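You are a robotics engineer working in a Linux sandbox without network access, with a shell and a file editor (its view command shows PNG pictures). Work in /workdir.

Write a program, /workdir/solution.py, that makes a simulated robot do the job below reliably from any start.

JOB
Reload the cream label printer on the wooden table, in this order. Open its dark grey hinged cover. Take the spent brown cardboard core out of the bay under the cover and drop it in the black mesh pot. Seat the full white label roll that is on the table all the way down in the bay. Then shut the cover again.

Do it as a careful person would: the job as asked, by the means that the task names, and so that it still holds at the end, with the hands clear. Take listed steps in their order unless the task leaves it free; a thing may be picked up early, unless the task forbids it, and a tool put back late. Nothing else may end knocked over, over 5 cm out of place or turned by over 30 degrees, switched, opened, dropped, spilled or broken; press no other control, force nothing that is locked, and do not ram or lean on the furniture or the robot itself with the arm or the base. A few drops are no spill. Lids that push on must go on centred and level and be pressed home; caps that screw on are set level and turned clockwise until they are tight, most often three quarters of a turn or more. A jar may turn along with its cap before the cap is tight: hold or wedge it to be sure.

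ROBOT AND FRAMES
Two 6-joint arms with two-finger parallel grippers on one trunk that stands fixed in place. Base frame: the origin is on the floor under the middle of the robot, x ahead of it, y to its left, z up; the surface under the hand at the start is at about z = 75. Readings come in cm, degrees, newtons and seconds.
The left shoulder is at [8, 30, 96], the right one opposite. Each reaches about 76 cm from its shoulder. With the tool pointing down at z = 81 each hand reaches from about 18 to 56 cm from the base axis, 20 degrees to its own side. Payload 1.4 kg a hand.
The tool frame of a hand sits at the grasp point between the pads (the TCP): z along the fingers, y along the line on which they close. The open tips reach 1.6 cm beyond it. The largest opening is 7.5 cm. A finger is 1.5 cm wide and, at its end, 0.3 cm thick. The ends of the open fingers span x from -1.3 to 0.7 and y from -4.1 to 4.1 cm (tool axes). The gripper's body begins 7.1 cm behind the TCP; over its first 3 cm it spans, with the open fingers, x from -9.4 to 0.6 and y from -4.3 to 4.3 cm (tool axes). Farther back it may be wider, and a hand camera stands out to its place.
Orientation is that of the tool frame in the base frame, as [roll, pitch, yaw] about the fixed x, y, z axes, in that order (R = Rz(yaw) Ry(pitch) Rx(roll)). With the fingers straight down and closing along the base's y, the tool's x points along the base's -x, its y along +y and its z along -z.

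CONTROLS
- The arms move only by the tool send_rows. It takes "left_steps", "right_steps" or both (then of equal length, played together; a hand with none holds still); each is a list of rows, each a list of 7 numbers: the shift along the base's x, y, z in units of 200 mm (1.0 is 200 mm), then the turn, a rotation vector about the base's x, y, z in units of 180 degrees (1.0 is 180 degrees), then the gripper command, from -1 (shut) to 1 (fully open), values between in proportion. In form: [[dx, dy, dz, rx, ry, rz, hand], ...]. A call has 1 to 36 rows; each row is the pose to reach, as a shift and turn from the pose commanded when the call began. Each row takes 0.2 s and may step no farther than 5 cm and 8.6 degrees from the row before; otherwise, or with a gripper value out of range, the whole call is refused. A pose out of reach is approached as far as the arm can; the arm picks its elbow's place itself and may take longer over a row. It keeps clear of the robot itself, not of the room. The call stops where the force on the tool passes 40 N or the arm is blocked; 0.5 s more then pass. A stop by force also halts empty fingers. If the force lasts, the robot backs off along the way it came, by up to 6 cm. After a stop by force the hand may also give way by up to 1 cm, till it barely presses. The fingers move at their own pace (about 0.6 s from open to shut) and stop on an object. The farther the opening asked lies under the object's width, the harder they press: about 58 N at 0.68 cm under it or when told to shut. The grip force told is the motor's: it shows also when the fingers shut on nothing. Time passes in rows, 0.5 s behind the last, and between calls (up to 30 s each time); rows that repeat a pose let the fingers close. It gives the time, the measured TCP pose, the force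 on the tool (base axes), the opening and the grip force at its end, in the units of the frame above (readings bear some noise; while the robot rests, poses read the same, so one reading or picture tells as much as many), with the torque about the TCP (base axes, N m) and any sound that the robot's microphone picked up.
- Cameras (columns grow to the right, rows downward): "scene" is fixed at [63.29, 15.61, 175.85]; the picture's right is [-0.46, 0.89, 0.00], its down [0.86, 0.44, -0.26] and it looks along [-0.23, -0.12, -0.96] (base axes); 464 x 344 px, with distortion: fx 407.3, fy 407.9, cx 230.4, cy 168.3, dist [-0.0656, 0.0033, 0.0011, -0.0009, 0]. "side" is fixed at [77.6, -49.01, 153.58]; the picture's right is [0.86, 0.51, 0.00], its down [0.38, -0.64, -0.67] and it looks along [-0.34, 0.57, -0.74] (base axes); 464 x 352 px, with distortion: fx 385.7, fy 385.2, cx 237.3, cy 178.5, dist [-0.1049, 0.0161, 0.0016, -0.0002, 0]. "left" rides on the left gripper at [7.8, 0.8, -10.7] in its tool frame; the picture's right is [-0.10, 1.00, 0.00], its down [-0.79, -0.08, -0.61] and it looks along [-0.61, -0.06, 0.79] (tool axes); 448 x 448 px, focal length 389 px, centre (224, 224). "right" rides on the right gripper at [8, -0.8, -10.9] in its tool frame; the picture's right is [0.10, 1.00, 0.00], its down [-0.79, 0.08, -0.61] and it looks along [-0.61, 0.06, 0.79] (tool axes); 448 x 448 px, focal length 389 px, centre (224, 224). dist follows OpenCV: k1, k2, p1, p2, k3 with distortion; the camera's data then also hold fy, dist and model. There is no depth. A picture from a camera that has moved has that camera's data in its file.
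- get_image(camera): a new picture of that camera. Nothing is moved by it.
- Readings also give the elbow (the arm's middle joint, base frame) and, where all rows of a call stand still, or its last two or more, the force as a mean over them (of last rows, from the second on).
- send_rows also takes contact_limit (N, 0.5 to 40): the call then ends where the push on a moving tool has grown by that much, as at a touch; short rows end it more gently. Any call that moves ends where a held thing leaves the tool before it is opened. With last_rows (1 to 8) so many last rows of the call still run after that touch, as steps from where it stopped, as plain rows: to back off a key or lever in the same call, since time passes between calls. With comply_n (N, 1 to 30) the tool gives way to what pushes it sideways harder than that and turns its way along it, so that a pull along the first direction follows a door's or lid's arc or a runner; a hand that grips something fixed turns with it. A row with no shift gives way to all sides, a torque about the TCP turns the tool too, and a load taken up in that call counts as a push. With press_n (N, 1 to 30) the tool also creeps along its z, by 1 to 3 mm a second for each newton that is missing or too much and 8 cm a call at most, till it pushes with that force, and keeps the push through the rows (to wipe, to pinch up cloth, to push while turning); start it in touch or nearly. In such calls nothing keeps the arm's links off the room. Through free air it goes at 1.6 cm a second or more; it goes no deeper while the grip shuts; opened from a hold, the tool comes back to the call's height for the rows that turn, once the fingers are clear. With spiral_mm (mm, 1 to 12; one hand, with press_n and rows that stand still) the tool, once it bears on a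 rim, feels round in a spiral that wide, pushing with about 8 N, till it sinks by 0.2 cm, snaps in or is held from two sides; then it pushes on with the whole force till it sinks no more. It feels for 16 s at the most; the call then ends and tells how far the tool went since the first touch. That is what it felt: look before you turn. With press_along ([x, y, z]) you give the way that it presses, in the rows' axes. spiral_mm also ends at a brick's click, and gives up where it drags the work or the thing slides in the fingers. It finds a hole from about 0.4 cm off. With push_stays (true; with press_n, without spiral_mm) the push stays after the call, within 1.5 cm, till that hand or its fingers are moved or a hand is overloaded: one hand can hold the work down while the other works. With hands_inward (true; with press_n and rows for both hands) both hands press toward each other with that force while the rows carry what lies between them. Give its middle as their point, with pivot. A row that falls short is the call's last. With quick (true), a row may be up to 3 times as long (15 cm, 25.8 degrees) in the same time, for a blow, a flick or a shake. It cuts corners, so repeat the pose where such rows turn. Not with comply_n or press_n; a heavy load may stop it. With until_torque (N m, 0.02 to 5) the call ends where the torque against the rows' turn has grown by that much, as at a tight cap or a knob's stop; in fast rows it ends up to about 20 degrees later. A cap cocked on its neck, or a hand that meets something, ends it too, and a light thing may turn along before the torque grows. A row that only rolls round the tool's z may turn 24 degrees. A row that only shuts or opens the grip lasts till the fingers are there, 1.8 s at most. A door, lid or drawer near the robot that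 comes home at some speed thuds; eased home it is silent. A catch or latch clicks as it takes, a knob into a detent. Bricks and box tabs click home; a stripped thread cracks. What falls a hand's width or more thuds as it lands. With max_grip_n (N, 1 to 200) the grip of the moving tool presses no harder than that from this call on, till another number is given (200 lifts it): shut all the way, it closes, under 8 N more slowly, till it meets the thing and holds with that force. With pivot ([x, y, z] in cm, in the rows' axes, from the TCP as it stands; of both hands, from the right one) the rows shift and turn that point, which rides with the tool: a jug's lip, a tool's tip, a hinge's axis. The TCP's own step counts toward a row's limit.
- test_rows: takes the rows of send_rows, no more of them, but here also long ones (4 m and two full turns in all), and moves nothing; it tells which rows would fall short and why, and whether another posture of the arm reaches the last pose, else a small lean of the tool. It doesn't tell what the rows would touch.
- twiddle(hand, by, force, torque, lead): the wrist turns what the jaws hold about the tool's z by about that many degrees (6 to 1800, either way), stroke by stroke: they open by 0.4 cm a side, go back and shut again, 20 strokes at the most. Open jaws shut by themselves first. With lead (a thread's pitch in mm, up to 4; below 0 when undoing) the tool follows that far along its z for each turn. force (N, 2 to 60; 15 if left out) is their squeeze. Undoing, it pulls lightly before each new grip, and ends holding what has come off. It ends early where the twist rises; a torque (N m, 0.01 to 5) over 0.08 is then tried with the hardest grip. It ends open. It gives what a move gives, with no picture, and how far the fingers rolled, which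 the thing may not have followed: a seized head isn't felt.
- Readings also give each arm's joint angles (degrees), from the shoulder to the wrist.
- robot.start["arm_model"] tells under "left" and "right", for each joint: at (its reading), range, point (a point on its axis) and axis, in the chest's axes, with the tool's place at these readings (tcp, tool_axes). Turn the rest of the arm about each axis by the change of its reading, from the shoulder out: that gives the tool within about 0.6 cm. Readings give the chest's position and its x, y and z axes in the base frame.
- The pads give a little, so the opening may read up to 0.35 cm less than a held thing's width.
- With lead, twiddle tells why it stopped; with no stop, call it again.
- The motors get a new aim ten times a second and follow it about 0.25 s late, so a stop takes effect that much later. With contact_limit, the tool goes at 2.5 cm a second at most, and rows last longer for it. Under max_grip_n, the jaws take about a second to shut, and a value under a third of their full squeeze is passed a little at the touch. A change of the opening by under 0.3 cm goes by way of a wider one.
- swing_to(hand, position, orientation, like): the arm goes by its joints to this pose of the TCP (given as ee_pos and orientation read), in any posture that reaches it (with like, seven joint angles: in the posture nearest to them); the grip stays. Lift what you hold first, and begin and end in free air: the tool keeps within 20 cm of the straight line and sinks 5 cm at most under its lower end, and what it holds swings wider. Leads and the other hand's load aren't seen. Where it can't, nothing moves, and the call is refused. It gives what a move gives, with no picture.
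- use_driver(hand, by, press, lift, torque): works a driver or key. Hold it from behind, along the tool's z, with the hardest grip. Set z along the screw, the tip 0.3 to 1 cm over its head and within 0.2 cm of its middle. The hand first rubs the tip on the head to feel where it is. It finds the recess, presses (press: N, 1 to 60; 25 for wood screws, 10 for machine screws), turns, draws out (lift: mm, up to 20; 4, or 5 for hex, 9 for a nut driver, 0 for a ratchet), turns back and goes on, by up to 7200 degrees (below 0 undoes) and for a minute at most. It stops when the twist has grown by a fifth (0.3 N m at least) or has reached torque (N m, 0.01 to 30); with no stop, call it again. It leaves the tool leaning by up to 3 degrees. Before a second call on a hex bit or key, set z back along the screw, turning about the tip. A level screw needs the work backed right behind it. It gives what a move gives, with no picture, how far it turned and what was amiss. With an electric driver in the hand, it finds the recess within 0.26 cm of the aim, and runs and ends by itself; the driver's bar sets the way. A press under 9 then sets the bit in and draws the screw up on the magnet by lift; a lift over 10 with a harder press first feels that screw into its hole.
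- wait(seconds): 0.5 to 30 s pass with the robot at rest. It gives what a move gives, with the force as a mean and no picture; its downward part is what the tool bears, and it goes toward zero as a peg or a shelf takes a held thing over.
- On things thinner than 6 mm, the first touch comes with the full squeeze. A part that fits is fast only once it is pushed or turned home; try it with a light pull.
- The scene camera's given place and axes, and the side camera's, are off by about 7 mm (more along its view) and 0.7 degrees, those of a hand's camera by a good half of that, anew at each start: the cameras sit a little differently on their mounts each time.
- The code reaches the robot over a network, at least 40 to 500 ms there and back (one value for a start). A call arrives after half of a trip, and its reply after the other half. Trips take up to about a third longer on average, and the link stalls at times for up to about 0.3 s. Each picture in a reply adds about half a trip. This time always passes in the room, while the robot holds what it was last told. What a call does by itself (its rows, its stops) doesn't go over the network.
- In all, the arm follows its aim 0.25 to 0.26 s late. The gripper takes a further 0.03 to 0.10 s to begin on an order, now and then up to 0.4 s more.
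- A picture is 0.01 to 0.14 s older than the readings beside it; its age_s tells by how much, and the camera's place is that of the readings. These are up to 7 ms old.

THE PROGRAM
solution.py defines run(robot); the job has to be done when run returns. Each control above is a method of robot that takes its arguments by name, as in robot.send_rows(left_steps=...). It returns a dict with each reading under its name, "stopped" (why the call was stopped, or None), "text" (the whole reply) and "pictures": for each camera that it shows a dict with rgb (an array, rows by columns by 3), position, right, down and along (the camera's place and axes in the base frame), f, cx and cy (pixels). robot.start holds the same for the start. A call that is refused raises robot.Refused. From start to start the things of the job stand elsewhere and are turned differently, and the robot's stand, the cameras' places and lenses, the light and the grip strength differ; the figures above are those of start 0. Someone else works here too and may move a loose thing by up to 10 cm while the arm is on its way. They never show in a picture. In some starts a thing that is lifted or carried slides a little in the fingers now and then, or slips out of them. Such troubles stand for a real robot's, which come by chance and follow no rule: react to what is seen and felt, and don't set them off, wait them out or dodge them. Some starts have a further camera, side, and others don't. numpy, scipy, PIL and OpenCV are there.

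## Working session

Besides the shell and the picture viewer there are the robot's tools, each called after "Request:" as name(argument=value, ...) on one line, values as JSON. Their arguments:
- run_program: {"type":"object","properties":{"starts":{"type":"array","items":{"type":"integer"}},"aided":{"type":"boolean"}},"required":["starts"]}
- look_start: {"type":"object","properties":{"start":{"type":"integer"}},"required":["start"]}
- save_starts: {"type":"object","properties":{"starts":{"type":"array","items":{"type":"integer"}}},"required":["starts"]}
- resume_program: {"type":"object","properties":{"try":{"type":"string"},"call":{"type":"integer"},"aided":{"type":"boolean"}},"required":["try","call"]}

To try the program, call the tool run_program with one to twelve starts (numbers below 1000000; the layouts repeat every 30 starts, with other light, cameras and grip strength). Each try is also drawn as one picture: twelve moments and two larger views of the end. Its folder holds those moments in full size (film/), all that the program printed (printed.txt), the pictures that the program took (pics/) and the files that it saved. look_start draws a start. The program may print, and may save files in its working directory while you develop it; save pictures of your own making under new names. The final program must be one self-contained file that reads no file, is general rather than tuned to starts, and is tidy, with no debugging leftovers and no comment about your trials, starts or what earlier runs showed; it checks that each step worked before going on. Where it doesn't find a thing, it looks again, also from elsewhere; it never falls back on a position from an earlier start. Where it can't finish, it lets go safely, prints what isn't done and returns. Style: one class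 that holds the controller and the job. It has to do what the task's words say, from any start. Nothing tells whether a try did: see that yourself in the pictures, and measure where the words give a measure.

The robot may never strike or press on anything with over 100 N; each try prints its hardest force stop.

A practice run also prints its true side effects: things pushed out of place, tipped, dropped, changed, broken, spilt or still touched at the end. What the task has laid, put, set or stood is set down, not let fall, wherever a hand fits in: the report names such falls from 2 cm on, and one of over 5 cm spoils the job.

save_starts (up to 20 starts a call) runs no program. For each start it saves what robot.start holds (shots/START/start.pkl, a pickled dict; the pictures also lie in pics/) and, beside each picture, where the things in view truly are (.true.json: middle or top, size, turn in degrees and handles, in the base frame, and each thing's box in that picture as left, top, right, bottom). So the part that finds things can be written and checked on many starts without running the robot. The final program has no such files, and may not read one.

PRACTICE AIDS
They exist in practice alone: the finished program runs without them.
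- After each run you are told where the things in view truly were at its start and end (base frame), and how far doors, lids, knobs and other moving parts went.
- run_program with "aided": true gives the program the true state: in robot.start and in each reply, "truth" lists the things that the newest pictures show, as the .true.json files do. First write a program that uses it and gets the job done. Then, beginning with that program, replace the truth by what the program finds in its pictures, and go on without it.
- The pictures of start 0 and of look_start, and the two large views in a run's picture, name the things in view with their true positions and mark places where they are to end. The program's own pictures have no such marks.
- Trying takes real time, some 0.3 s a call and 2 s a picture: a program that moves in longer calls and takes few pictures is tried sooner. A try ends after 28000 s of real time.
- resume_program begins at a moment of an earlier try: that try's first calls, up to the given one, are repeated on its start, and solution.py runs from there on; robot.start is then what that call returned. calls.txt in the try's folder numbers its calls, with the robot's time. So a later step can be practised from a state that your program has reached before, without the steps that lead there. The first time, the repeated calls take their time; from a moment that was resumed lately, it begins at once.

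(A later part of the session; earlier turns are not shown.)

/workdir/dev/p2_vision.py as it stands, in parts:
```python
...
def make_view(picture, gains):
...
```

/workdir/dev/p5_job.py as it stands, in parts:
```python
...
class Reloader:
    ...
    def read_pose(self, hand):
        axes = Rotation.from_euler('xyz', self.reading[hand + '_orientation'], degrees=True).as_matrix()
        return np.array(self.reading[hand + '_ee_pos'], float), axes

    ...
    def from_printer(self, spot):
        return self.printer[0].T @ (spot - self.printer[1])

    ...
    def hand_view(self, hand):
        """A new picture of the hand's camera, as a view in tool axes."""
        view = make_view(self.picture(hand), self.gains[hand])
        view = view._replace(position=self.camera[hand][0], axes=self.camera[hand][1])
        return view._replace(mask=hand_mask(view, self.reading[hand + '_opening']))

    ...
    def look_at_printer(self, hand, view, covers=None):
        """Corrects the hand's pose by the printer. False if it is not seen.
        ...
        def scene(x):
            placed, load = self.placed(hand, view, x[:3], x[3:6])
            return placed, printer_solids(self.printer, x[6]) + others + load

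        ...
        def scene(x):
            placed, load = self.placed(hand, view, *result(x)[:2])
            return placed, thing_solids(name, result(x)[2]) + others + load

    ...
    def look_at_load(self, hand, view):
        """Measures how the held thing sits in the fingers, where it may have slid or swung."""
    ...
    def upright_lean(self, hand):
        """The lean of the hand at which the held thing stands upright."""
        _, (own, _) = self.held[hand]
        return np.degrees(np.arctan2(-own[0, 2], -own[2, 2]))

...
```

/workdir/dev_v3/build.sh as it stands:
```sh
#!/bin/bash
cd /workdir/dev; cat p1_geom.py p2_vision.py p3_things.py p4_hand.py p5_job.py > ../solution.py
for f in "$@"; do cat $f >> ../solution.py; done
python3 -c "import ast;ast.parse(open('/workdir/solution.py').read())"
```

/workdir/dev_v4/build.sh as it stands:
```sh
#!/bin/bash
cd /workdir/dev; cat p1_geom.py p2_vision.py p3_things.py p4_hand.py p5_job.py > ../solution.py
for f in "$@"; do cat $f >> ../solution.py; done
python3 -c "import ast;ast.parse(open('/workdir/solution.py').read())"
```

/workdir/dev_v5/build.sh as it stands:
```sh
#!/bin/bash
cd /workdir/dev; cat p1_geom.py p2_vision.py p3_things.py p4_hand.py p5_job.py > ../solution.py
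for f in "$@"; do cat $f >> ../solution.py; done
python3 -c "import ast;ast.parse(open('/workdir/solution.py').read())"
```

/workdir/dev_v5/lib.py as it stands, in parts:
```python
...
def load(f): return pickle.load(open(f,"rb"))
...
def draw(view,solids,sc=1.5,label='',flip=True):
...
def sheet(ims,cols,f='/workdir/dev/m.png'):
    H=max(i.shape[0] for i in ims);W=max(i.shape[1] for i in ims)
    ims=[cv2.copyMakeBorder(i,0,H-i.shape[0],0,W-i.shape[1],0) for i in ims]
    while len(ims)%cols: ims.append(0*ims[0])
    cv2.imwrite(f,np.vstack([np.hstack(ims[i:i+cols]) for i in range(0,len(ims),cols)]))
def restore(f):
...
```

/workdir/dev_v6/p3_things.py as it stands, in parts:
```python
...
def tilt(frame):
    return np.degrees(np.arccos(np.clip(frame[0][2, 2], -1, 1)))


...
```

View /workdir/runs/027_start504145/film.png

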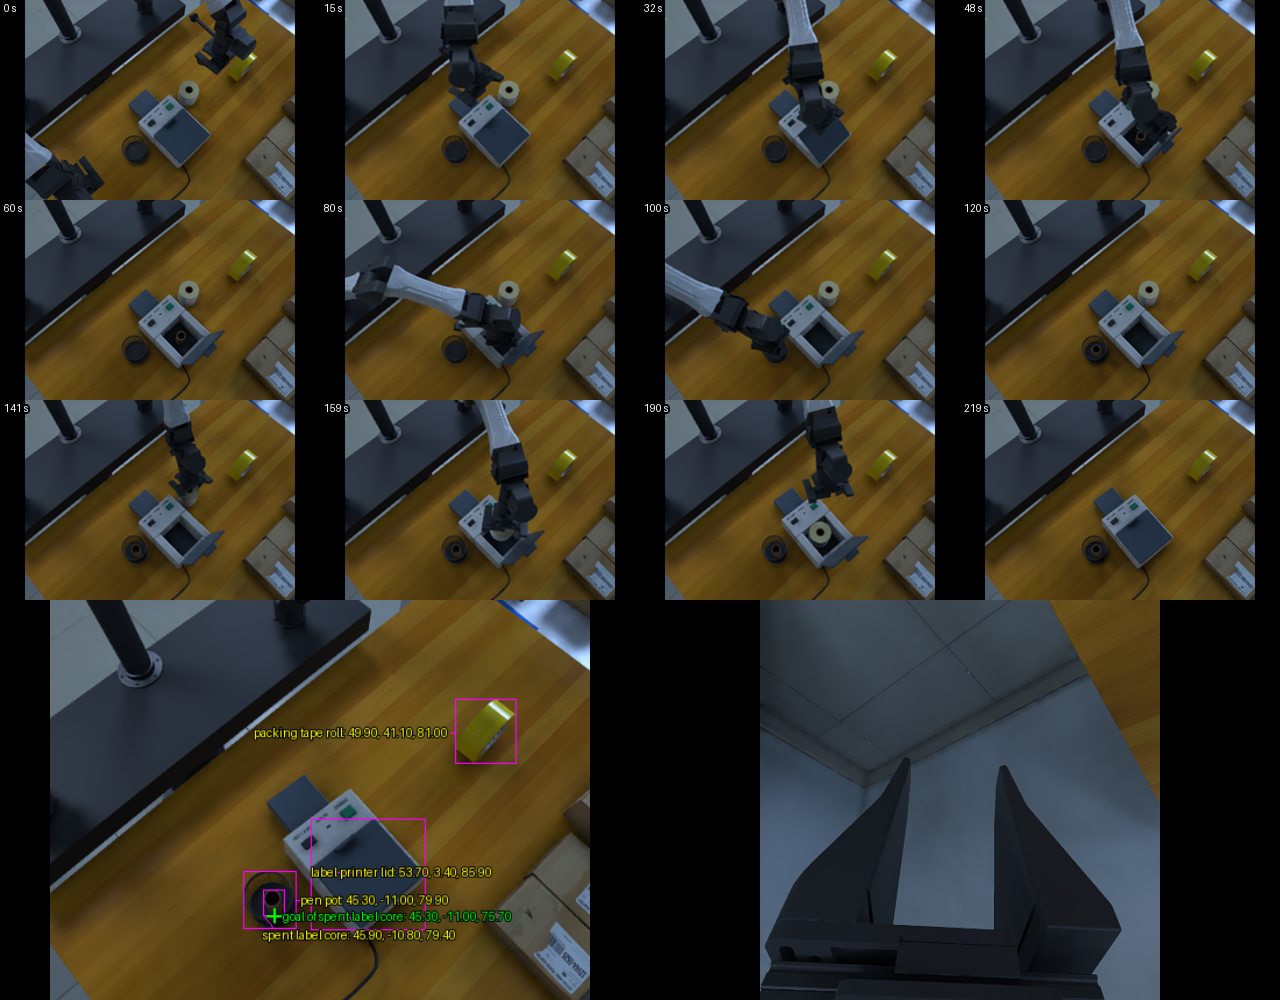

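```bash
cd /workdir/runs/027_start504145; ls; cat calls.txt | cut -c1-170; ls pics | wc -l; cat /workdir/dev/dbg.py
```

```text
calls.txt
film
film.png
pics
printed.txt
solution.py
1 3.8 s send_rows
2 6.8 s send_rows
3 6.8 s get_image
4 6.9 s get_image
5 10.1 s send_rows
6 14.7 s send_rows
7 14.8 s get_image
8 16.5 s send_rows
9 18.3 s send_rows
10 18.4 s get_image
11 20.1 s send_rows
12 21.1 s send_rows
13 21.1 s get_image
14 22.8 s send_rows
15 23.8 s send_rows
16 26.6 s send_rows
17 27.8 s send_rows
18 32.0 s send_rows
19 33.8 s send_rows
20 35.0 s send_rows
21 36.5 s send_rows
22 36.6 s get_image
23 38.5 s send_rows
24 40.3 s send_rows
25 41.3 s send_rows
26 42.3 s send_rows
27 47.9 s send_rows
28 49.1 s send_rows
29 50.1 s send_rows
30 51.3 s send_rows
31 53.5 s send_rows
32 55.5 s send_rows
33 55.5 s get_image
34 59.8 s send_rows
35 59.9 s get_image
36 65.7 s send_rows
37 65.9 s get_image
38 69.4 s send_rows
39 70.6 s send_rows
40 70.7 s get_image
41 73.5 s send_rows
42 74.5 s send_rows
43 74.6 s get_image
44 77.2 s send_rows
45 77.2 s get_image
46 79.7 s send_rows
47 79.8 s get_image
48 82.5 s send_rows
49 83.6 s send_rows
50 87.6 s send_rows
51 87.7 s get_image
52 92.5 s send_rows
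53 92.6 s get_image
54 95.2 s send_rows
55 96.2 s send_rows
56 97.2 s send_rows
57 97.2 s get_image
58 99.5 s send_rows
59 100.5 s send_rows
60 101.4 s send_rows
61 102.4 s send_rows
62 103.4 s send_rows
63 103.5 s get_image
64 105.7 s send_rows
65 106.7 s send_rows
66 107.7 s send_rows
67 107.7 s get_image
68 109.6 s send_rows
69 112.2 s send_rows
70 114.0 s send_rows
71 114.1 s get_image
72 118.4 s send_rows
73 119.8 s send_rows
74 119.8 s get_image
75 122.4 s send_rows
76 126.4 s send_rows
77 126.4 s get_image
78 129.0 s send_rows
79 130.0 s send_rows
80 130.1 s get_image
81 132.3 s send_rows
82 133.2 s send_rows
83 133.3 s get_image
84 135.0 s send_rows
85 136.0 s send_rows
86 137.0 s send_rows
87 138.0 s send_rows
88 139.0 s send_rows
89 139.0 s get_image
90 140.9 s send_rows
91 141.9 s send_rows
92 141.9 s get_image
93 143.7 s send_rows
94 144.9 s send_rows
95 148.9 s send_rows
96 149.0 s get_image
97 151.9 s send_rows
98 151.9 s get_image
99 154.3 s send_rows
100 154.4 s get_image
101 159.1 s send_rows
102 160.1 s send_rows
103 160.1 s get_image
104 164.3 s send_rows
105 165.2 s send_rows
106 165.3 s get_image
107 169.4 s send_rows
108 170.4 s send_rows
109 170.5 s get_image
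110 172.9 s send_rows
111 173.8 s send_rows
112 174.8 s send_rows
113 176.5 s send_rows
114 177.7 s send_rows
115 179.1 s send_rows
116 180.3 s send_rows
117 180.3 s get_image
118 185.6 s send_rows
119 189.8 s send_rows
120 189.8 s get_image
121 191.9 s send_rows
122 196.3 s send_rows
123 197.3 s send_rows
124 198.2 s send_rows
125 199.2 s send_rows
126 200.2 s send_rows
127 206.6 s send_rows
128 209.6 s send_rows
129 211.6 s send_rows
130 213.0 s send_rows
131 214.3 s send_rows
132 214.4 s get_image
133 218.9 s send_rows
76


# ======== development logging (not part of the final program)
import pickle, sys, time, traceback
np.set_printoptions(precision=2, suppress=True, linewidth=200)
_LOG = open('log.txt', 'w'); _S = {'n': 0, 'fit': None, 'truth': {}, 'call': 0}
def _log(*a): print(*a, file=_LOG, flush=True)
def _draw(view, solids, label):
    im = (np.clip(255 * (view.rgb / 255.) ** .7, 0, 255) * (.6 + .4 * view.mask[..., None])).astype(np.uint8)[..., ::-1].copy()
    e = find_edges(view, solids)
    if len(e.owner):
        px = project(view, place(solids, e.owner, e.local)); sup = edge_support(view, solids)[1]
        for p, s in zip(px, sup): cv2.circle(im, tuple((p * 8).astype(int).tolist()), 8, (0, int(255 * s), int(255 * (1 - s))), -1, cv2.LINE_AA, 3)
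    if im.shape[0] == im.shape[1]: im = im[::-1, ::-1].copy()
    cv2.putText(im, label, (3, 14), 0, .45, (0, 255, 255), 1)
    return im
_fit = fit
def fit(scene, prior, spread):
    x, seen = _fit(scene, prior, spread)
    _S['n'] += 1; who = sys._getframe(1).f_code.co_name
    if who == 'measure': who = sys._getframe(2).f_code.co_name
    if who == 'look_inside': who = sys._getframe(3).f_code.co_name
    v, so = scene(x); _o, _s = edge_support(v, so)
    _log(f'  fit{_S["n"]:03d} {who} seen {seen:.2f} n {len(_s)} cov {_s[_o < 2].sum() / max(np.sum(_o < 2), 25):.2f} x', x, 'dx', x - np.array(prior))
    cv2.imwrite(f'f{_S["n"]:03d}_{who}.jpg', _draw(v, so, f'{_S["n"]} {who} {seen:.2f}'))
    return x, seen
class _Spy:
    def __init__(s, robot): s.r = robot; s.Refused = robot.Refused; s.start = robot.start
    def __getattr__(s, name):
        f = getattr(s.r, name)
        def g(**kw):
            rep = f(**kw); _S['call'] += 1
            for t in rep.get('truth') or []:
                k = t['name']
                if k in ('label printer lid', 'label roll', 'spent label core', 'pen pot', 'label printer'):
                    v = t['now'] if 'now' in t else (tuple(t['centre']), t.get('tilt'))
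                    if _S['truth'].get(k) != v: _log('      TRUTH', k, v); _S['truth'][k] = v
            if name == 'send_rows':
                h = 'left' if 'left_steps' in kw else 'right'
                extra = [l for l in rep['text'].split('\n') if not l.startswith(('left', 'right', 'time', 'chest')) and 'so far' not in l]
                st = [fr.name for fr in traceback.extract_stack()[:-1] if fr.name not in ('play', 'move', 'run', 'g', 'attempt', '_play2', '_settle2', '_find2', '_lot2')][-2:]
                _log(f'c{_S["call"]} t{rep["time"]} {h[0]} {"/".join(st)} n{len(kw[h + "_steps"])}', rep[h + '_ee_pos'], rep[h + '_orientation'], 'F', rep[h + '_ft_force'], 'o', rep[h + '_opening'], rep[h + '_grip_force'], 'q4', rep[h + '_joint angles'][3], 'lag', _S['job'].lag[h], *extra)
                if rep['stopped'] or (extra and st[-1] != 'shut_cover'): print(f'c{_S["call"]}', st, rep['stopped'], extra)
            elif name == 'get_image':
                j = _S['job']; _log(f'c{_S["call"]} image {kw["camera"]}')
                pickle.dump(dict(pic=rep['pictures'][kw['camera']], state={k: v for k, v in j.__dict__.items() if k not in ('robot', 'reading', 'links', 'clutter')}, reading={k: v for k, v in j.reading.items() if k not in ('pictures', 'truth')}, truth=rep.get('truth')), open(f's{_S["call"]:03d}_{kw["camera"]}.pkl', 'wb'))
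            return rep
        return g
class RuntimeError(RuntimeError):
    def __init__(self, *a): super().__init__(*a); _log('TROUBLE', *a); print(f'c{_S["call"]} trouble:', *a)
_free = Reloader.is_free
def _is_free(self, hand, way):
    r = _free(self, hand, way)
    if self.printer is not None:
        start, (points, room) = self.pose(hand), hand_hull(self.reading[hand + '_opening'], self.camera[hand][0])
        hull = np.array([pad + points @ axes.T for pad, axes in [start] + interpolate(start, way, 1.0)])
        D = np.array([distances(solid, hull) for solid in self.solids() + self.clutter]) - room
        gaps = D.min((0, 2))
        if gaps.min() < 0.5: _log(f'  GAP {r} {sys._getframe(2).f_code.co_name} start {gaps[0]:.2f} min {gaps.min():.2f} end {gaps[-1]:.2f} solid,pose,point', np.unravel_index(D.argmin(), D.shape))
    return r
Reloader.is_free = _is_free
_settle = Reloader.settle
def _settle2(self, hand, pad, axes, within, *a, **k):
    _settle(self, hand, pad, axes, within, *a, **k)
    point = self.load_point(hand) if hand in self.held else np.zeros(3); now, na = self.pose(hand)
    _log(f'  LEFT {sys._getframe(1).f_code.co_name} {within} {np.linalg.norm(pad - now + (axes - na) @ point):.2f}')
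Reloader.settle = _settle2
def run(robot):
    job = _S['job'] = Reloader(_Spy(robot))
    job.run()
    _log('cover', job.cover, 'camera', {h: (c[0], c[2]) for h, c in job.camera.items()}, 'clutter', [(c.centre, c.half) for c in job.clutter])
```

```bash
cd /workdir/dev; ./build.sh dbg.py; ls /workdir/runs/027_start504145/pics | head -80 | tr '\n' ' '
```

```text
000_left.json 000_left.png 000_right.json 000_right.png 000_scene.json 000_scene.png 000_side.json 000_side.png 004_scene.json 004_scene.png 005_side.json 005_side.png 009_left.json 009_left.png 012_left.json 012_left.png 016_left.json 016_left.png 027_left.json 027_left.png 041_left.json 041_left.png 044_scene.json 044_scene.png 047_right.json 047_right.png 050_right.json 050_right.png 054_right.json 054_right.png 056_right.json 056_right.png 059_right.json 059_right.png 064_right.json 064_right.png 066_right.json 066_right.png 071_right.json 071_right.png 078_right.json 078_right.png 083_right.json 083_right.png 088_right.json 088_right.png 091_scene.json 091_scene.png 095_left.json 095_left.png 098_left.json 098_left.png 102_left.json 102_left.png 108_left.json 108_left.png 112_left.json 112_left.png 117_left.json 117_left.png 119_left.json 119_left.png 121_left.json 121_left.png 125_left.json 125_left.png 128_left.json 128_left.png 132_left.json 132_left.png 141_left.json 141_left.png 145_left.json 145_left.png 159_left.json 159_left.png 
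```

Request:
run_program(starts=[504145], aided=true)

```text
start 504145: the program ran to its end; ended at 201 s after 122 calls; force stops 0; side effects: none; picture: runs/028_start504145/film.png
truly, at the start (base frame, cm): label printer lid middle [53.1, 3.0, 85.9], turned to -0.0 degrees (shut 0.0, open 105.0); pen pot middle [45.3, -11.0, 79.9], turned 6.0 degrees; label roll middle [43.1, 17.7, 79.0], turned 11.0 degrees; packing tape roll middle [49.9, 41.1, 81.0], turned -89.0 degrees; print button middle [43.4, 7.2, 85.6], slid to -0.0 (shut 0.0, open 0.3); printer power switch middle [43.4, -1.4, 85.6], turned to 12.0 degrees (shut -12.0, open 12.0); label printer middle [45.2, 3.0, 80.2], turned -90.0 degrees; label printer cord middle [68.3, -9.9, 78.5]
truly, at the end (base frame, cm): label printer lid middle [53.1, 3.0, 85.9], turned to -0.0 degrees (shut 0.0, open 105.0); spent label core middle [45.9, -10.9, 79.4], turned -99.0 degrees; pen pot middle [45.3, -11.0, 79.9], turned 6.0 degrees; label roll middle [53.0, 3.0, 81.0], turned -20.0 degrees; packing tape roll middle [49.9, 41.1, 81.0], turned -89.0 degrees
truly, parts that move: label printer lid turns from 0 (shut) to 105 (open) degrees: -0 at the start, -0 to 100.7 on the way, -0 at the end; print button slides from 0 (shut) to 3 (open) mm: -0 at the start, -0 to -0 on the way, -0 at the end; printer power switch turns from -12 (shut) to 12 (open) degrees: 12 at the start, 12 to 12 on the way, 12 at the end; gashed adapter box lid turns from 0 (shut) to 170 (open) degrees: -0 at the start, -0 to -0 on the way, -0 at the end; flat adapter box lid turns from 0 (shut) to 170 (open) degrees: -0 at the start, -0 to -0 on the way, -0 at the end; long box lid turns from 0 (shut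) to 170 (open) degrees: -0 at the start, -0 to -0 on the way, -0 at the end
The core is in the pot, the roll is seated and the cover is shut.
```

```bash
cd /workdir/runs/027_start504145; python3 - <<'EOF'
import cv2, numpy as np
names=['112_left','117_left','119_left','121_left','125_left','128_left','132_left','141_left','145_left']
ims=[]
for n in names:
    im=cv2.imread(f'pics/{n}.png')[::-1,::-1].copy()
    im=(255*(im/255.)**.65).astype(np.uint8)
    cv2.putText(im,n,(3,14),0,.5,(0,255,255),1); ims.append(im)
m=np.vstack([np.hstack(ims[i:i+3]) for i in (0,3,6)])
cv2.imwrite('/workdir/dev/m.png',m)
EOF
ls film; grep -n -E "seat_roll|look_at|let_go|LEFT" /workdir/runs/028_start504145/log.txt | tail -50 | cut -c1-230
```

```text
00_0s.png
01_15s.png
02_32s.png
03_48s.png
04_60s.png
05_80s.png
06_100s.png
07_120s.png
08_141s.png
09_159s.png
10_190s.png
11_219s.png
55:  fit007 look_at_printer seen 0.92 n 415 cov 0.96 x [ -1.13   0.19   0.71  -0.19  -3.11  -0.77 100.47] dx [-0.12  0.16  0.24  0.26 -0.61 -0.18 -2.53]
61:  fit009 look_at_printer seen 0.91 n 369 cov 0.98 x [ -0.95   0.65   0.14   0.54  -0.34  -2.34 101.3 ] dx [-0.95  0.65  0.14  0.54 -0.34 -2.34  0.83]
66:  fit011 look_at_printer seen 0.96 n 307 cov 1.00 x [ -1.18   0.88   0.13   0.67  -0.27  -1.92 101.38] dx [-0.23  0.22 -0.01  0.13  0.07  0.43  0.08]
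70:  LEFT take 0.3 0.13
72:  fit013 look_at_printer seen 0.94 n 244 cov 0.98 x [ -1.19   0.88   0.11   0.64  -0.31  -2.04 101.51] dx [-0.02  0.01 -0.01 -0.03 -0.03 -0.12  0.13]
75:  LEFT take 0.25 0.19
77:  fit015 look_at_printer seen 0.87 n 186 cov 1.00 x [ -1.2    0.86   0.14   0.55  -0.16  -2.01 101.52] dx [-0.   -0.03  0.03 -0.09  0.14  0.03  0.01]
80:  LEFT take 0.25 0.18
82:  fit017 look_at_printer seen 0.81 n 137 cov 0.95 x [ -1.2    0.84   0.1    0.46  -0.2   -1.92 101.52] dx [-0.   -0.02 -0.04 -0.08 -0.03  0.09 -0.  ]
92:  fit019 look_at_load seen 0.96 n 66 cov 0.96 x [ 0.28 -0.01 -0.17 -0.04 -0.24  0.02] dx [ 0.28 -0.01 -0.17 -0.04 -0.24  0.02]
96:  fit020 look_at_load seen 0.96 n 66 cov 0.96 x [-0.   -0.01  0.    0.09  0.1  -0.06] dx [-0.   -0.01  0.    0.09  0.1  -0.06]
108:  LEFT drop_core 0.3 0.34
110:  fit022 look_at_load seen 0.88 n 66 cov 0.88 x [ 0.02 -0.01 -0.02 -0.09 -0.23  0.05] dx [ 0.02 -0.01 -0.02 -0.09 -0.23  0.05]
116:  LEFT drop_core 0.3 0.07
121:  LEFT drop_core 0.3 0.09
125:c65 t103.4 r let_go/set_opening n2 [45.83, -11.16, 83.64] [-179.8, 32.5, -150.8] F [0.3, -0.7, 1.2] o 3.83 0.1 q4 110.1 lag [-0.05 -0.14 -0.43]
126:c66 t105.9 r drop_core/let_go n10 [44.85, -11.64, 88.87] [-179.8, 36.5, -150.7] F [2.7, 1.1, -1.3] o 3.83 0.1 q4 112.4 lag [-0.05 -0.14 -0.43]
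139:  LEFT take 0.3 0.28
145:  LEFT take 0.14 0.05
150:  LEFT take 0.14 0.09
154:  LEFT take 0.14 0.10
163:  fit033 look_at_load seen 0.97 n 102 cov 0.97 x [ 0.03 -0.03 -0.04  0.24 -0.01 -0.18] dx [ 0.03 -0.03 -0.04  0.24 -0.01 -0.18]
165:c90 t141.3 l seat_roll/travel n8 [49.0, 17.13, 93.96] [-175.4, 36.2, 134.2] F [-5.0, -0.2, -3.0] o 7.13 54.5 q4 91.0 lag [0.  0.  0.8]
167:  fit034 look_at_load seen 0.98 n 102 cov 1.00 x [-0.01  0.   -0.   -0.09 -0.16  0.06] dx [-0.01  0.   -0.   -0.09 -0.16  0.06]
169:c92 t143.7 l seat_roll/travel n7 [48.58, 8.6, 93.69] [-175.4, 35.4, 133.7] F [-4.1, 2.1, -3.3] o 7.13 53.6 q4 85.4 lag [0.  0.  0.8]
171:  fit035 look_at_printer seen 0.95 n 188 cov 1.00 x [ -1.     0.7    0.54  -0.27  -3.4   -0.36 100.93] dx [ 0.13  0.52 -0.32 -0.43  0.07  0.41 -0.59]
172:  fit036 look_at_load seen 0.98 n 83 cov 1.00 x [-0.01 -0.    0.01 -0.11  0.03  0.08] dx [-0.01 -0.    0.01 -0.11  0.03  0.08]
174:c94 t147.0 l seat_roll/settle n9 [52.51, 3.89, 93.0] [-175.7, 35.7, 133.0] F [-5.8, 3.5, -4.2] o 7.13 54.2 q4 66.7 lag [0.  0.  0.8]
176:c95 t148.0 l seat_roll/settle n2 [53.09, 3.63, 93.14] [-175.7, 35.7, 133.0] F [-6.6, 3.8, -4.2] o 7.13 53.9 q4 63.3 lag [ 0.55 -0.4   1.02]
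178:c96 t148.9 l seat_roll/settle n2 [53.34, 3.38, 93.31] [-175.7, 35.7, 133.1] F [-0.2, 1.6, -1.1] o 7.13 53.6 q4 61.4 lag [ 0.69 -0.61  1.14]
179:  LEFT seat_roll 0.28 0.07
181:  fit037 look_at_printer seen 1.00 n 96 cov 1.00 x [ -0.98   0.56   0.39  -0.83  -3.69  -0.21 101.19] dx [ 0.02 -0.14 -0.15 -0.56 -0.29  0.15  0.26]
182:  fit038 look_at_load seen 0.93 n 112 cov 0.94 x [ 0.02  0.01 -0.02 -0.06  0.06 -0.04] dx [ 0.02  0.01 -0.02 -0.06  0.06 -0.04]
184:c98 t151.7 l seat_roll/settle n6 [53.2, 3.42, 90.36] [-175.9, 34.9, 133.0] F [-0.1, 0.7, -0.2] o 7.13 54.1 q4 66.5 lag [ 0.69 -0.61  1.14]
186:c99 t152.7 l seat_roll/settle n2 [53.31, 3.38, 90.07] [-176.0, 35.0, 132.9] F [0.9, -0.6, -0.5] o 7.13 54.0 q4 66.7 lag [ 0.76 -0.6   0.8 ]
187:  LEFT seat_roll 0.28 0.21
189:  fit039 look_at_printer seen 0.98 n 111 cov 0.96 x [ -0.99   0.45   0.43  -0.73  -3.95   0.28 101.19] dx [-0.01 -0.11  0.04  0.09 -0.26  0.48  0.01]
190:  fit040 look_at_load seen 0.95 n 113 cov 0.97 x [ 0.07 -0.02 -0.08  0.07  0.08  0.11] dx [ 0.07 -0.02 -0.08  0.07  0.08  0.11]
192:c101 t155.5 l seat_roll/settle n6 [53.21, 3.46, 86.05] [-176.0, 35.0, 132.9] F [1.6, -0.2, 0.4] o 7.13 53.6 q4 73.3 lag [ 0.76 -0.6   0.8 ]
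193:  LEFT seat_roll 0.28 0.20
195:  fit041 look_at_printer seen 0.96 n 79 cov 0.92 x [ -0.93   0.27   0.43  -0.69  -3.96   0.34 101.17] dx [ 0.07 -0.18 -0.    0.04 -0.01  0.06 -0.02]
197:c103 t157.9 l seat_roll/settle n6 [53.36, 3.37, 84.47] [-176.1, 35.0, 132.8] F [1.0, 0.6, -0.2] o 7.13 53.8 q4 74.4 lag [ 0.76 -0.6   0.8 ]
199:c104 t158.9 l seat_roll/settle n2 [53.42, 3.52, 84.21] [-176.3, 34.9, 132.3] F [-2.0, -0.2, -1.6] o 7.13 54.3 q4 74.5 lag [ 0.82 -0.52  0.61]
200:  LEFT seat_roll 0.28 0.04
202:c105 t159.9 l let_go/set_opening n2 [53.76, 3.18, 84.44] [-176.3, 36.3, 132.0] F [-0.2, 0.2, -0.8] o 7.51 0.1 q4 74.6 lag [ 0.82 -0.52  0.61]
203:c106 t162.4 l seat_roll/let_go n10 [53.68, 3.49, 90.02] [-176.3, 39.6, 132.2] F [4.2, -2.2, -0.8] o 7.51 0.0 q4 74.1 lag [ 0.82 -0.52  0.61]
206:  fit042 look_at_printer seen 0.92 n 352 cov 1.00 x [ -0.95   0.41   0.47  -0.26  -3.19  -0.49 100.72] dx [-0.02  0.14  0.05  0.43  0.78 -0.82 -0.45]
211:  fit044 look_at_printer seen 0.98 n 318 cov 0.94 x [ -1.02   0.44   0.63  -0.13  -3.3   -0.31 100.58] dx [-0.07  0.03  0.16  0.13 -0.11  0.18 -0.13]
216:  LEFT shut_cover 0.5 0.50
226:  fit045 look_at_printer seen 0.92 n 284 cov 0.93 x [-1.08  0.13  0.57  0.5  -3.78 -0.26 -0.24] dx [-0.06 -0.31 -0.07  0.63 -0.48  0.05 -0.24]
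```

View /workdir/dev/m.png

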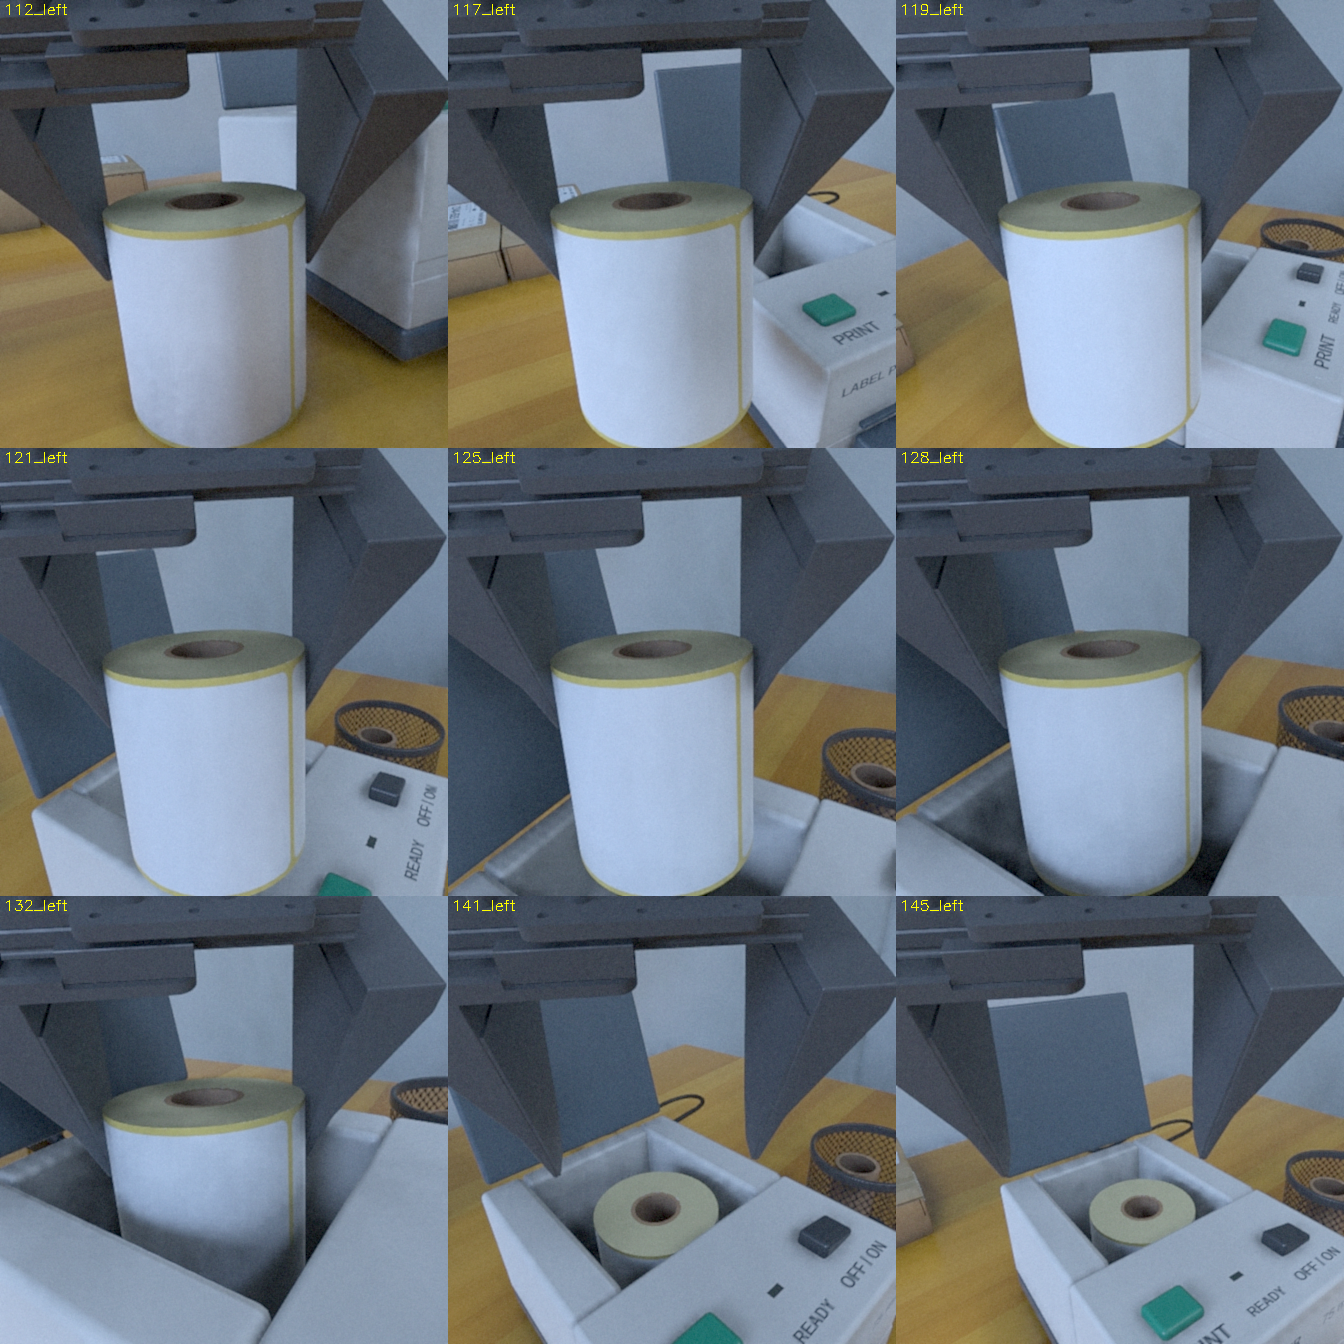

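```bash
cd /workdir/runs/027_start504145; python3 - <<'EOF'
import cv2, numpy as np, glob
fs=sorted(glob.glob('film/*.png'))
ref=cv2.imread(fs[0]); print(ref.shape)
ims=[]
for f in fs:
    im=cv2.imread(f)
    d=np.clip(128+3*(cv2.GaussianBlur(im,(0,0),.7).astype(float)-cv2.GaussianBlur(ref,(0,0),.7)),0,255).astype(np.uint8)
    c=cv2.resize(d[130:300,160:370],None,fx=1.6,fy=1.6); cv2.putText(c,f,(3,14),0,.5,(0,255,255),1); ims.append(c)
cv2.imwrite('/workdir/dev/m.png',np.vstack([np.hstack(ims[i:i+4]) for i in (0,4,8)]))
EOF
```

```text
(400, 640, 3)
```

View /workdir/dev/m.png

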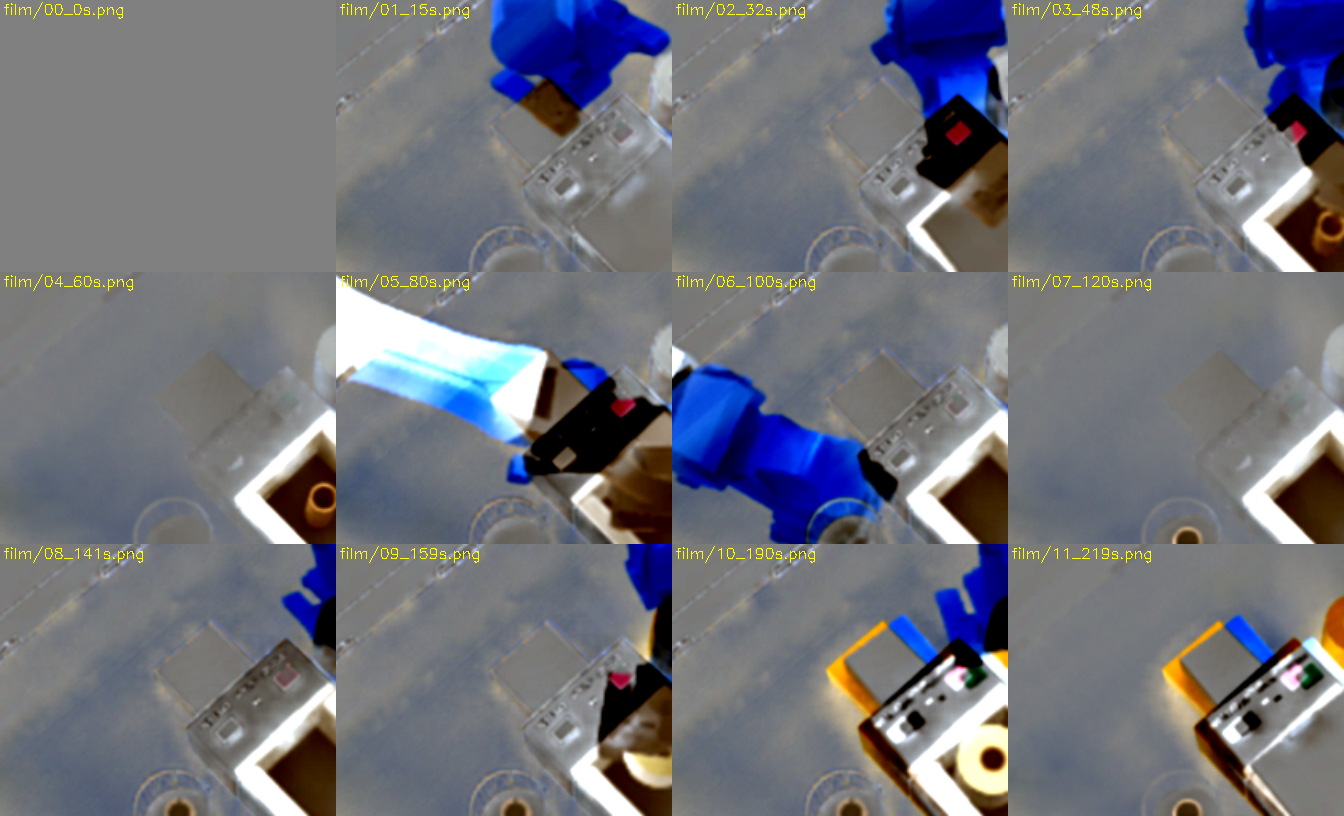

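```bash
cd /workdir/dev; cat lib.py; cat ../runs/027_start504145/pics/121_left.json; ls ../runs/028_start504145/*.pkl | tr '\n' ' '; cat ov.py
```

```text
import pickle,glob,json,os,sys,time
for _f in sorted(glob.glob('/workdir/dev/p[12345]_*.py')): exec(compile(open(_f).read(),_f,'exec'))
np.set_printoptions(precision=2,suppress=True,linewidth=190)
import __main__
def load(f): return pickle.load(open(f,"rb"))
def rpy(o): return Rotation.from_euler('xyz',o,degrees=True).as_matrix()
def draw(view,solids,sc=1.5,label='',flip=True):
    im=np.clip(255*(view.rgb/255.)**.7,0,255)*(.6+.4*view.mask[...,None])
    im=cv2.resize(im.astype(np.uint8)[...,::-1],None,fx=sc,fy=sc,interpolation=cv2.INTER_CUBIC)
    if solids:
        e=find_edges(view,solids);px=project(view,place(solids,e.owner,e.local));sup=edge_support(view,solids)[1]
        for p,s in zip(px,sup): cv2.circle(im,tuple(((p+.5)*sc*8-4).astype(int).tolist()),8,(0,int(255*s),int(255*(1-s))),-1,cv2.LINE_AA,3)
    if flip and im.shape[0]==im.shape[1]: im=im[::-1,::-1].copy()
    cv2.putText(im,label,(3,14),0,.45,(0,255,255),1)
    return im
def sheet(ims,cols,f='/workdir/dev/m.png'):
    H=max(i.shape[0] for i in ims);W=max(i.shape[1] for i in ims)
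    ims=[cv2.copyMakeBorder(i,0,H-i.shape[0],0,W-i.shape[1],0) for i in ims]
    while len(ims)%cols: ims.append(0*ims[0])
    cv2.imwrite(f,np.vstack([np.hstack(ims[i:i+cols]) for i in range(0,len(ims),cols)]))
def restore(f):
    d=load(f); j=Reloader.__new__(Reloader); j.__dict__.update(d['state']); j.reading=d['reading']; j.clutter=[]
    if 'gains' not in d['state']:
        first={}
        for c in ('scene','side','left','right'):
            g=sorted(glob.glob(os.path.dirname(f)+f'/pics/000_{c}.png'))
            if g: first[c]=white_balance({'rgb':cv2.imread(g[0])[...,::-1].copy()})
        j.gains=first
    j.picture=lambda cam: d['pic']; cam=f.split('_')[-1][:-4]
    return j,cam,d
def calls(run,who):
    out=[];cur=None
    for l in open(run+'/log.txt'):
        w=l.split()
        if len(w)==3 and w[1]=='image': cur=f'{run}/s{int(w[0][1:]):03d}_{w[2]}.pkl'
        if l.startswith('  fit') and w[1]==who: out.append((cur,float(w[3])))
    return out
{"position": [42.33, 18.81, 100.04], "right": [0.8349, 0.5502, -0.0184], "down": [0.2348, -0.3258, 0.9158], "along": [0.4979, -0.7688, -0.4011], "f": 389.1, "cx": 224.0, "cy": 224.0, "age_s": 0.093}../runs/028_start504145/s003_scene.pkl ../runs/028_start504145/s004_side.pkl ../runs/028_start504145/s007_left.pkl ../runs/028_start504145/s010_left.pkl ../runs/028_start504145/s013_left.pkl ../runs/028_start504145/s022_left.pkl ../runs/028_start504145/s033_left.pkl ../runs/028_start504145/s035_scene.pkl ../runs/028_start504145/s037_right.pkl ../runs/028_start504145/s040_right.pkl ../runs/028_start504145/s043_right.pkl ../runs/028_start504145/s045_right.pkl ../runs/028_start504145/s047_right.pkl ../runs/028_start504145/s051_right.pkl ../runs/028_start504145/s053_right.pkl ../runs/028_start504145/s059_right.pkl ../runs/028_start504145/s062_right.pkl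 ../runs/028_start504145/s064_right.pkl ../runs/028_start504145/s068_right.pkl ../runs/028_start504145/s071_scene.pkl ../runs/028_start504145/s074_left.pkl ../runs/028_start504145/s076_left.pkl ../runs/028_start504145/s080_left.pkl ../runs/028_start504145/s083_left.pkl ../runs/028_start504145/s085_left.pkl ../runs/028_start504145/s089_left.pkl ../runs/028_start504145/s091_left.pkl ../runs/028_start504145/s093_left.pkl ../runs/028_start504145/s097_left.pkl ../runs/028_start504145/s100_left.pkl ../runs/028_start504145/s102_left.pkl ../runs/028_start504145/s108_left.pkl ../runs/028_start504145/s111_left.pkl ../runs/028_start504145/s121_left.pkl import sys,cv2,glob,numpy as np
cols=int(sys.argv[1]);ims=[]
for a in sys.argv[2:]:
    d,ns=a.split(':')
    for n in ns.split(','):
        f=glob.glob(f'/workdir/runs/{d}/f{int(n):03d}_*.jpg')[0]
        im=cv2.imread(f);c=np.zeros((448,448,3),np.uint8);im=im[:448,:448];c[:im.shape[0],:im.shape[1]]=im
        cv2.putText(c,d,(3,440),0,.45,(0,255,255),1);ims.append(cv2.resize(c,(380,380),interpolation=cv2.INTER_AREA))
while len(ims)%cols: ims.append(0*ims[0])
cv2.imwrite('/workdir/dev/m.png',np.vstack([np.hstack(ims[i:i+cols]) for i in range(0,len(ims),cols)]))
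```

```bash
cd /workdir/dev; cat > t30.py <<'EOF'
from lib import *
import time
R27='/workdir/runs/027_start504145/pics/'; R28='/workdir/runs/028_start504145/'
j,cam,d=restore(R28+'s085_left.pkl')
# camera on tool as stated
tcp,axes=j.read_pose('left'); v=make_view(d['pic'],j.gains['left'])
cpos=axes.T@(v.position-tcp); cax=v.axes@axes
j,cam,d=restore(R28+'s089_left.pkl')
def setpic(n):
    p=json.load(open(R27+n+'_left.json')); p['rgb']=cv2.imread(R27+n+'_left.png')[...,::-1].copy()
    v=make_view(p,j.gains['left']); A=v.axes.T@cax; t=v.position-A@cpos
    j.reading=dict(j.reading,left_ee_pos=t,left_orientation=Rotation.from_matrix(A).as_euler('xyz',degrees=True))
    j.picture=lambda c:p
    print(n,t,j.reading['left_orientation'])
_fit=fit; ims=[]
import lib
def f2(scene,prior,spread):
    x,s=_fit(scene,prior,spread); print('   fit',sys._getframe(1).f_code.co_name,round(s,2),x); ims.append(draw(*scene(x),sc=.75,label=f'{cur} {s:.2f}')); return x,s
lib.fit=f2
for cur in ['117','119','121','125','128','132']:
    setpic(cur); view=j.hand_view('left')
    if cur not in('117','119'): j.look_at_printer('left',view,[j.cover] if cur=='121' else None)
    if cur!='132': j.look_at_load('left',view)
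    print('   load',j.from_printer(j.load('left')[1][1]),tilt(j.load('left')[1]), j.held['left'][1][1], j.upright_lean('left'))
sheet(ims[:16],4)
EOF
python3 t30.py
```

```text
117 [42.1  18.31 93.43] [-179.14   24.23  162.12]
   fit measure 0.97 [-0.09 -0.05  0.05  0.43 -4.84 -0.32]
   load [-10.96  14.62  20.44] 8.051874112865637 [-1.06 -0.01 -0.74] 35.52597889559999
119 [48.88 17.09 94.29] [-176.21   28.53  130.4 ]
   fit measure 0.87 [-0.02  0.    0.01 -0.13 -0.2   0.06]
   load [-4.41 13.19 21.33] 4.8079962502729465 [-1.06 -0.02 -0.74] 35.32506996528403
121 [48.95  8.38 94.29] [-175.81   28.38  130.15]
   fit look_at_printer 0.94 [ -0.83   0.61   0.44  -0.22  -3.19  -0.71 102.  ]
   fit measure 0.81 [-0.01 -0.    0.02 -0.06  0.05  0.03]
   fit measure 0.81 [ 0.37 -0.   -0.19 -0.07 11.91  0.03]
   fit measure 0.8 [ -0.32  -0.01   0.3   -0.04 -11.8    0.03]
   fit measure 0.25 [ 0.33  0.02 -0.58 -0.46 -1.21  0.02]
   fit measure 0.4 [ 0.17 -0.02  0.44 -0.11 -0.39  0.32]
   load [-4.02  4.89 20.9 ] 5.056417108921182 [-1.08 -0.03 -0.71] 35.370088401069324
125 [53.19  3.4  93.7 ] [-176.7    28.43  129.73]
   fit look_at_printer 0.99 [ -0.84   0.41   0.23  -0.49  -3.12  -0.68 102.13]
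   fit measure 0.84 [ 0.09 -0.01 -0.1   0.1   0.24  0.06]
   fit measure 0.84 [ 0.5  -0.01 -0.33  0.09 12.17  0.07]
   fit measure 0.84 [ -0.26  -0.01   0.22   0.1  -11.7    0.04]
   fit measure 0.46 [ 1.42  0.01 -0.23 -0.69 21.18  0.22]
   fit measure 0.37 [-0.6  -0.01  0.9  -0.03 -6.33  0.05]
   load [ 0.13 -0.21 20.13] 4.974332189575912 [-1.   -0.03 -0.8 ] 35.61320890636817
128 [53.34  3.3  90.36] [-176.91   28.    129.79]
   fit look_at_printer 0.95 [ -0.97   0.48   0.31  -0.49  -3.57  -0.18 102.17]
   fit measure 0.82 [ 0.01 -0.   -0.01 -0.02 -0.06  0.15]
   fit measure 0.82 [ 0.4  -0.   -0.27 -0.02 11.87  0.15]
   fit measure 0.82 [ -0.33  -0.     0.33  -0.01 -11.99   0.15]
   fit measure 0.46 [ 1.39 -0.02 -0.4  -0.36 20.21  0.05]
   fit measure 0.32 [-0.44 -0.09  0.87  0.21 -4.73 -0.38]
   load [ 0.14 -0.24 16.88] 4.950719038784972 [-0.99 -0.04 -0.81] 35.55116260536012
132 [53.41  3.33 86.19] [-176.78   27.84  129.69]
   fit look_at_printer 0.98 [ -0.88   0.23   0.34  -0.89  -4.1    0.04 102.19]
   load [ 0.29 -0.45 12.74] 4.4574728544444655 [-0.99 -0.04 -0.81] 35.55116260536012
```

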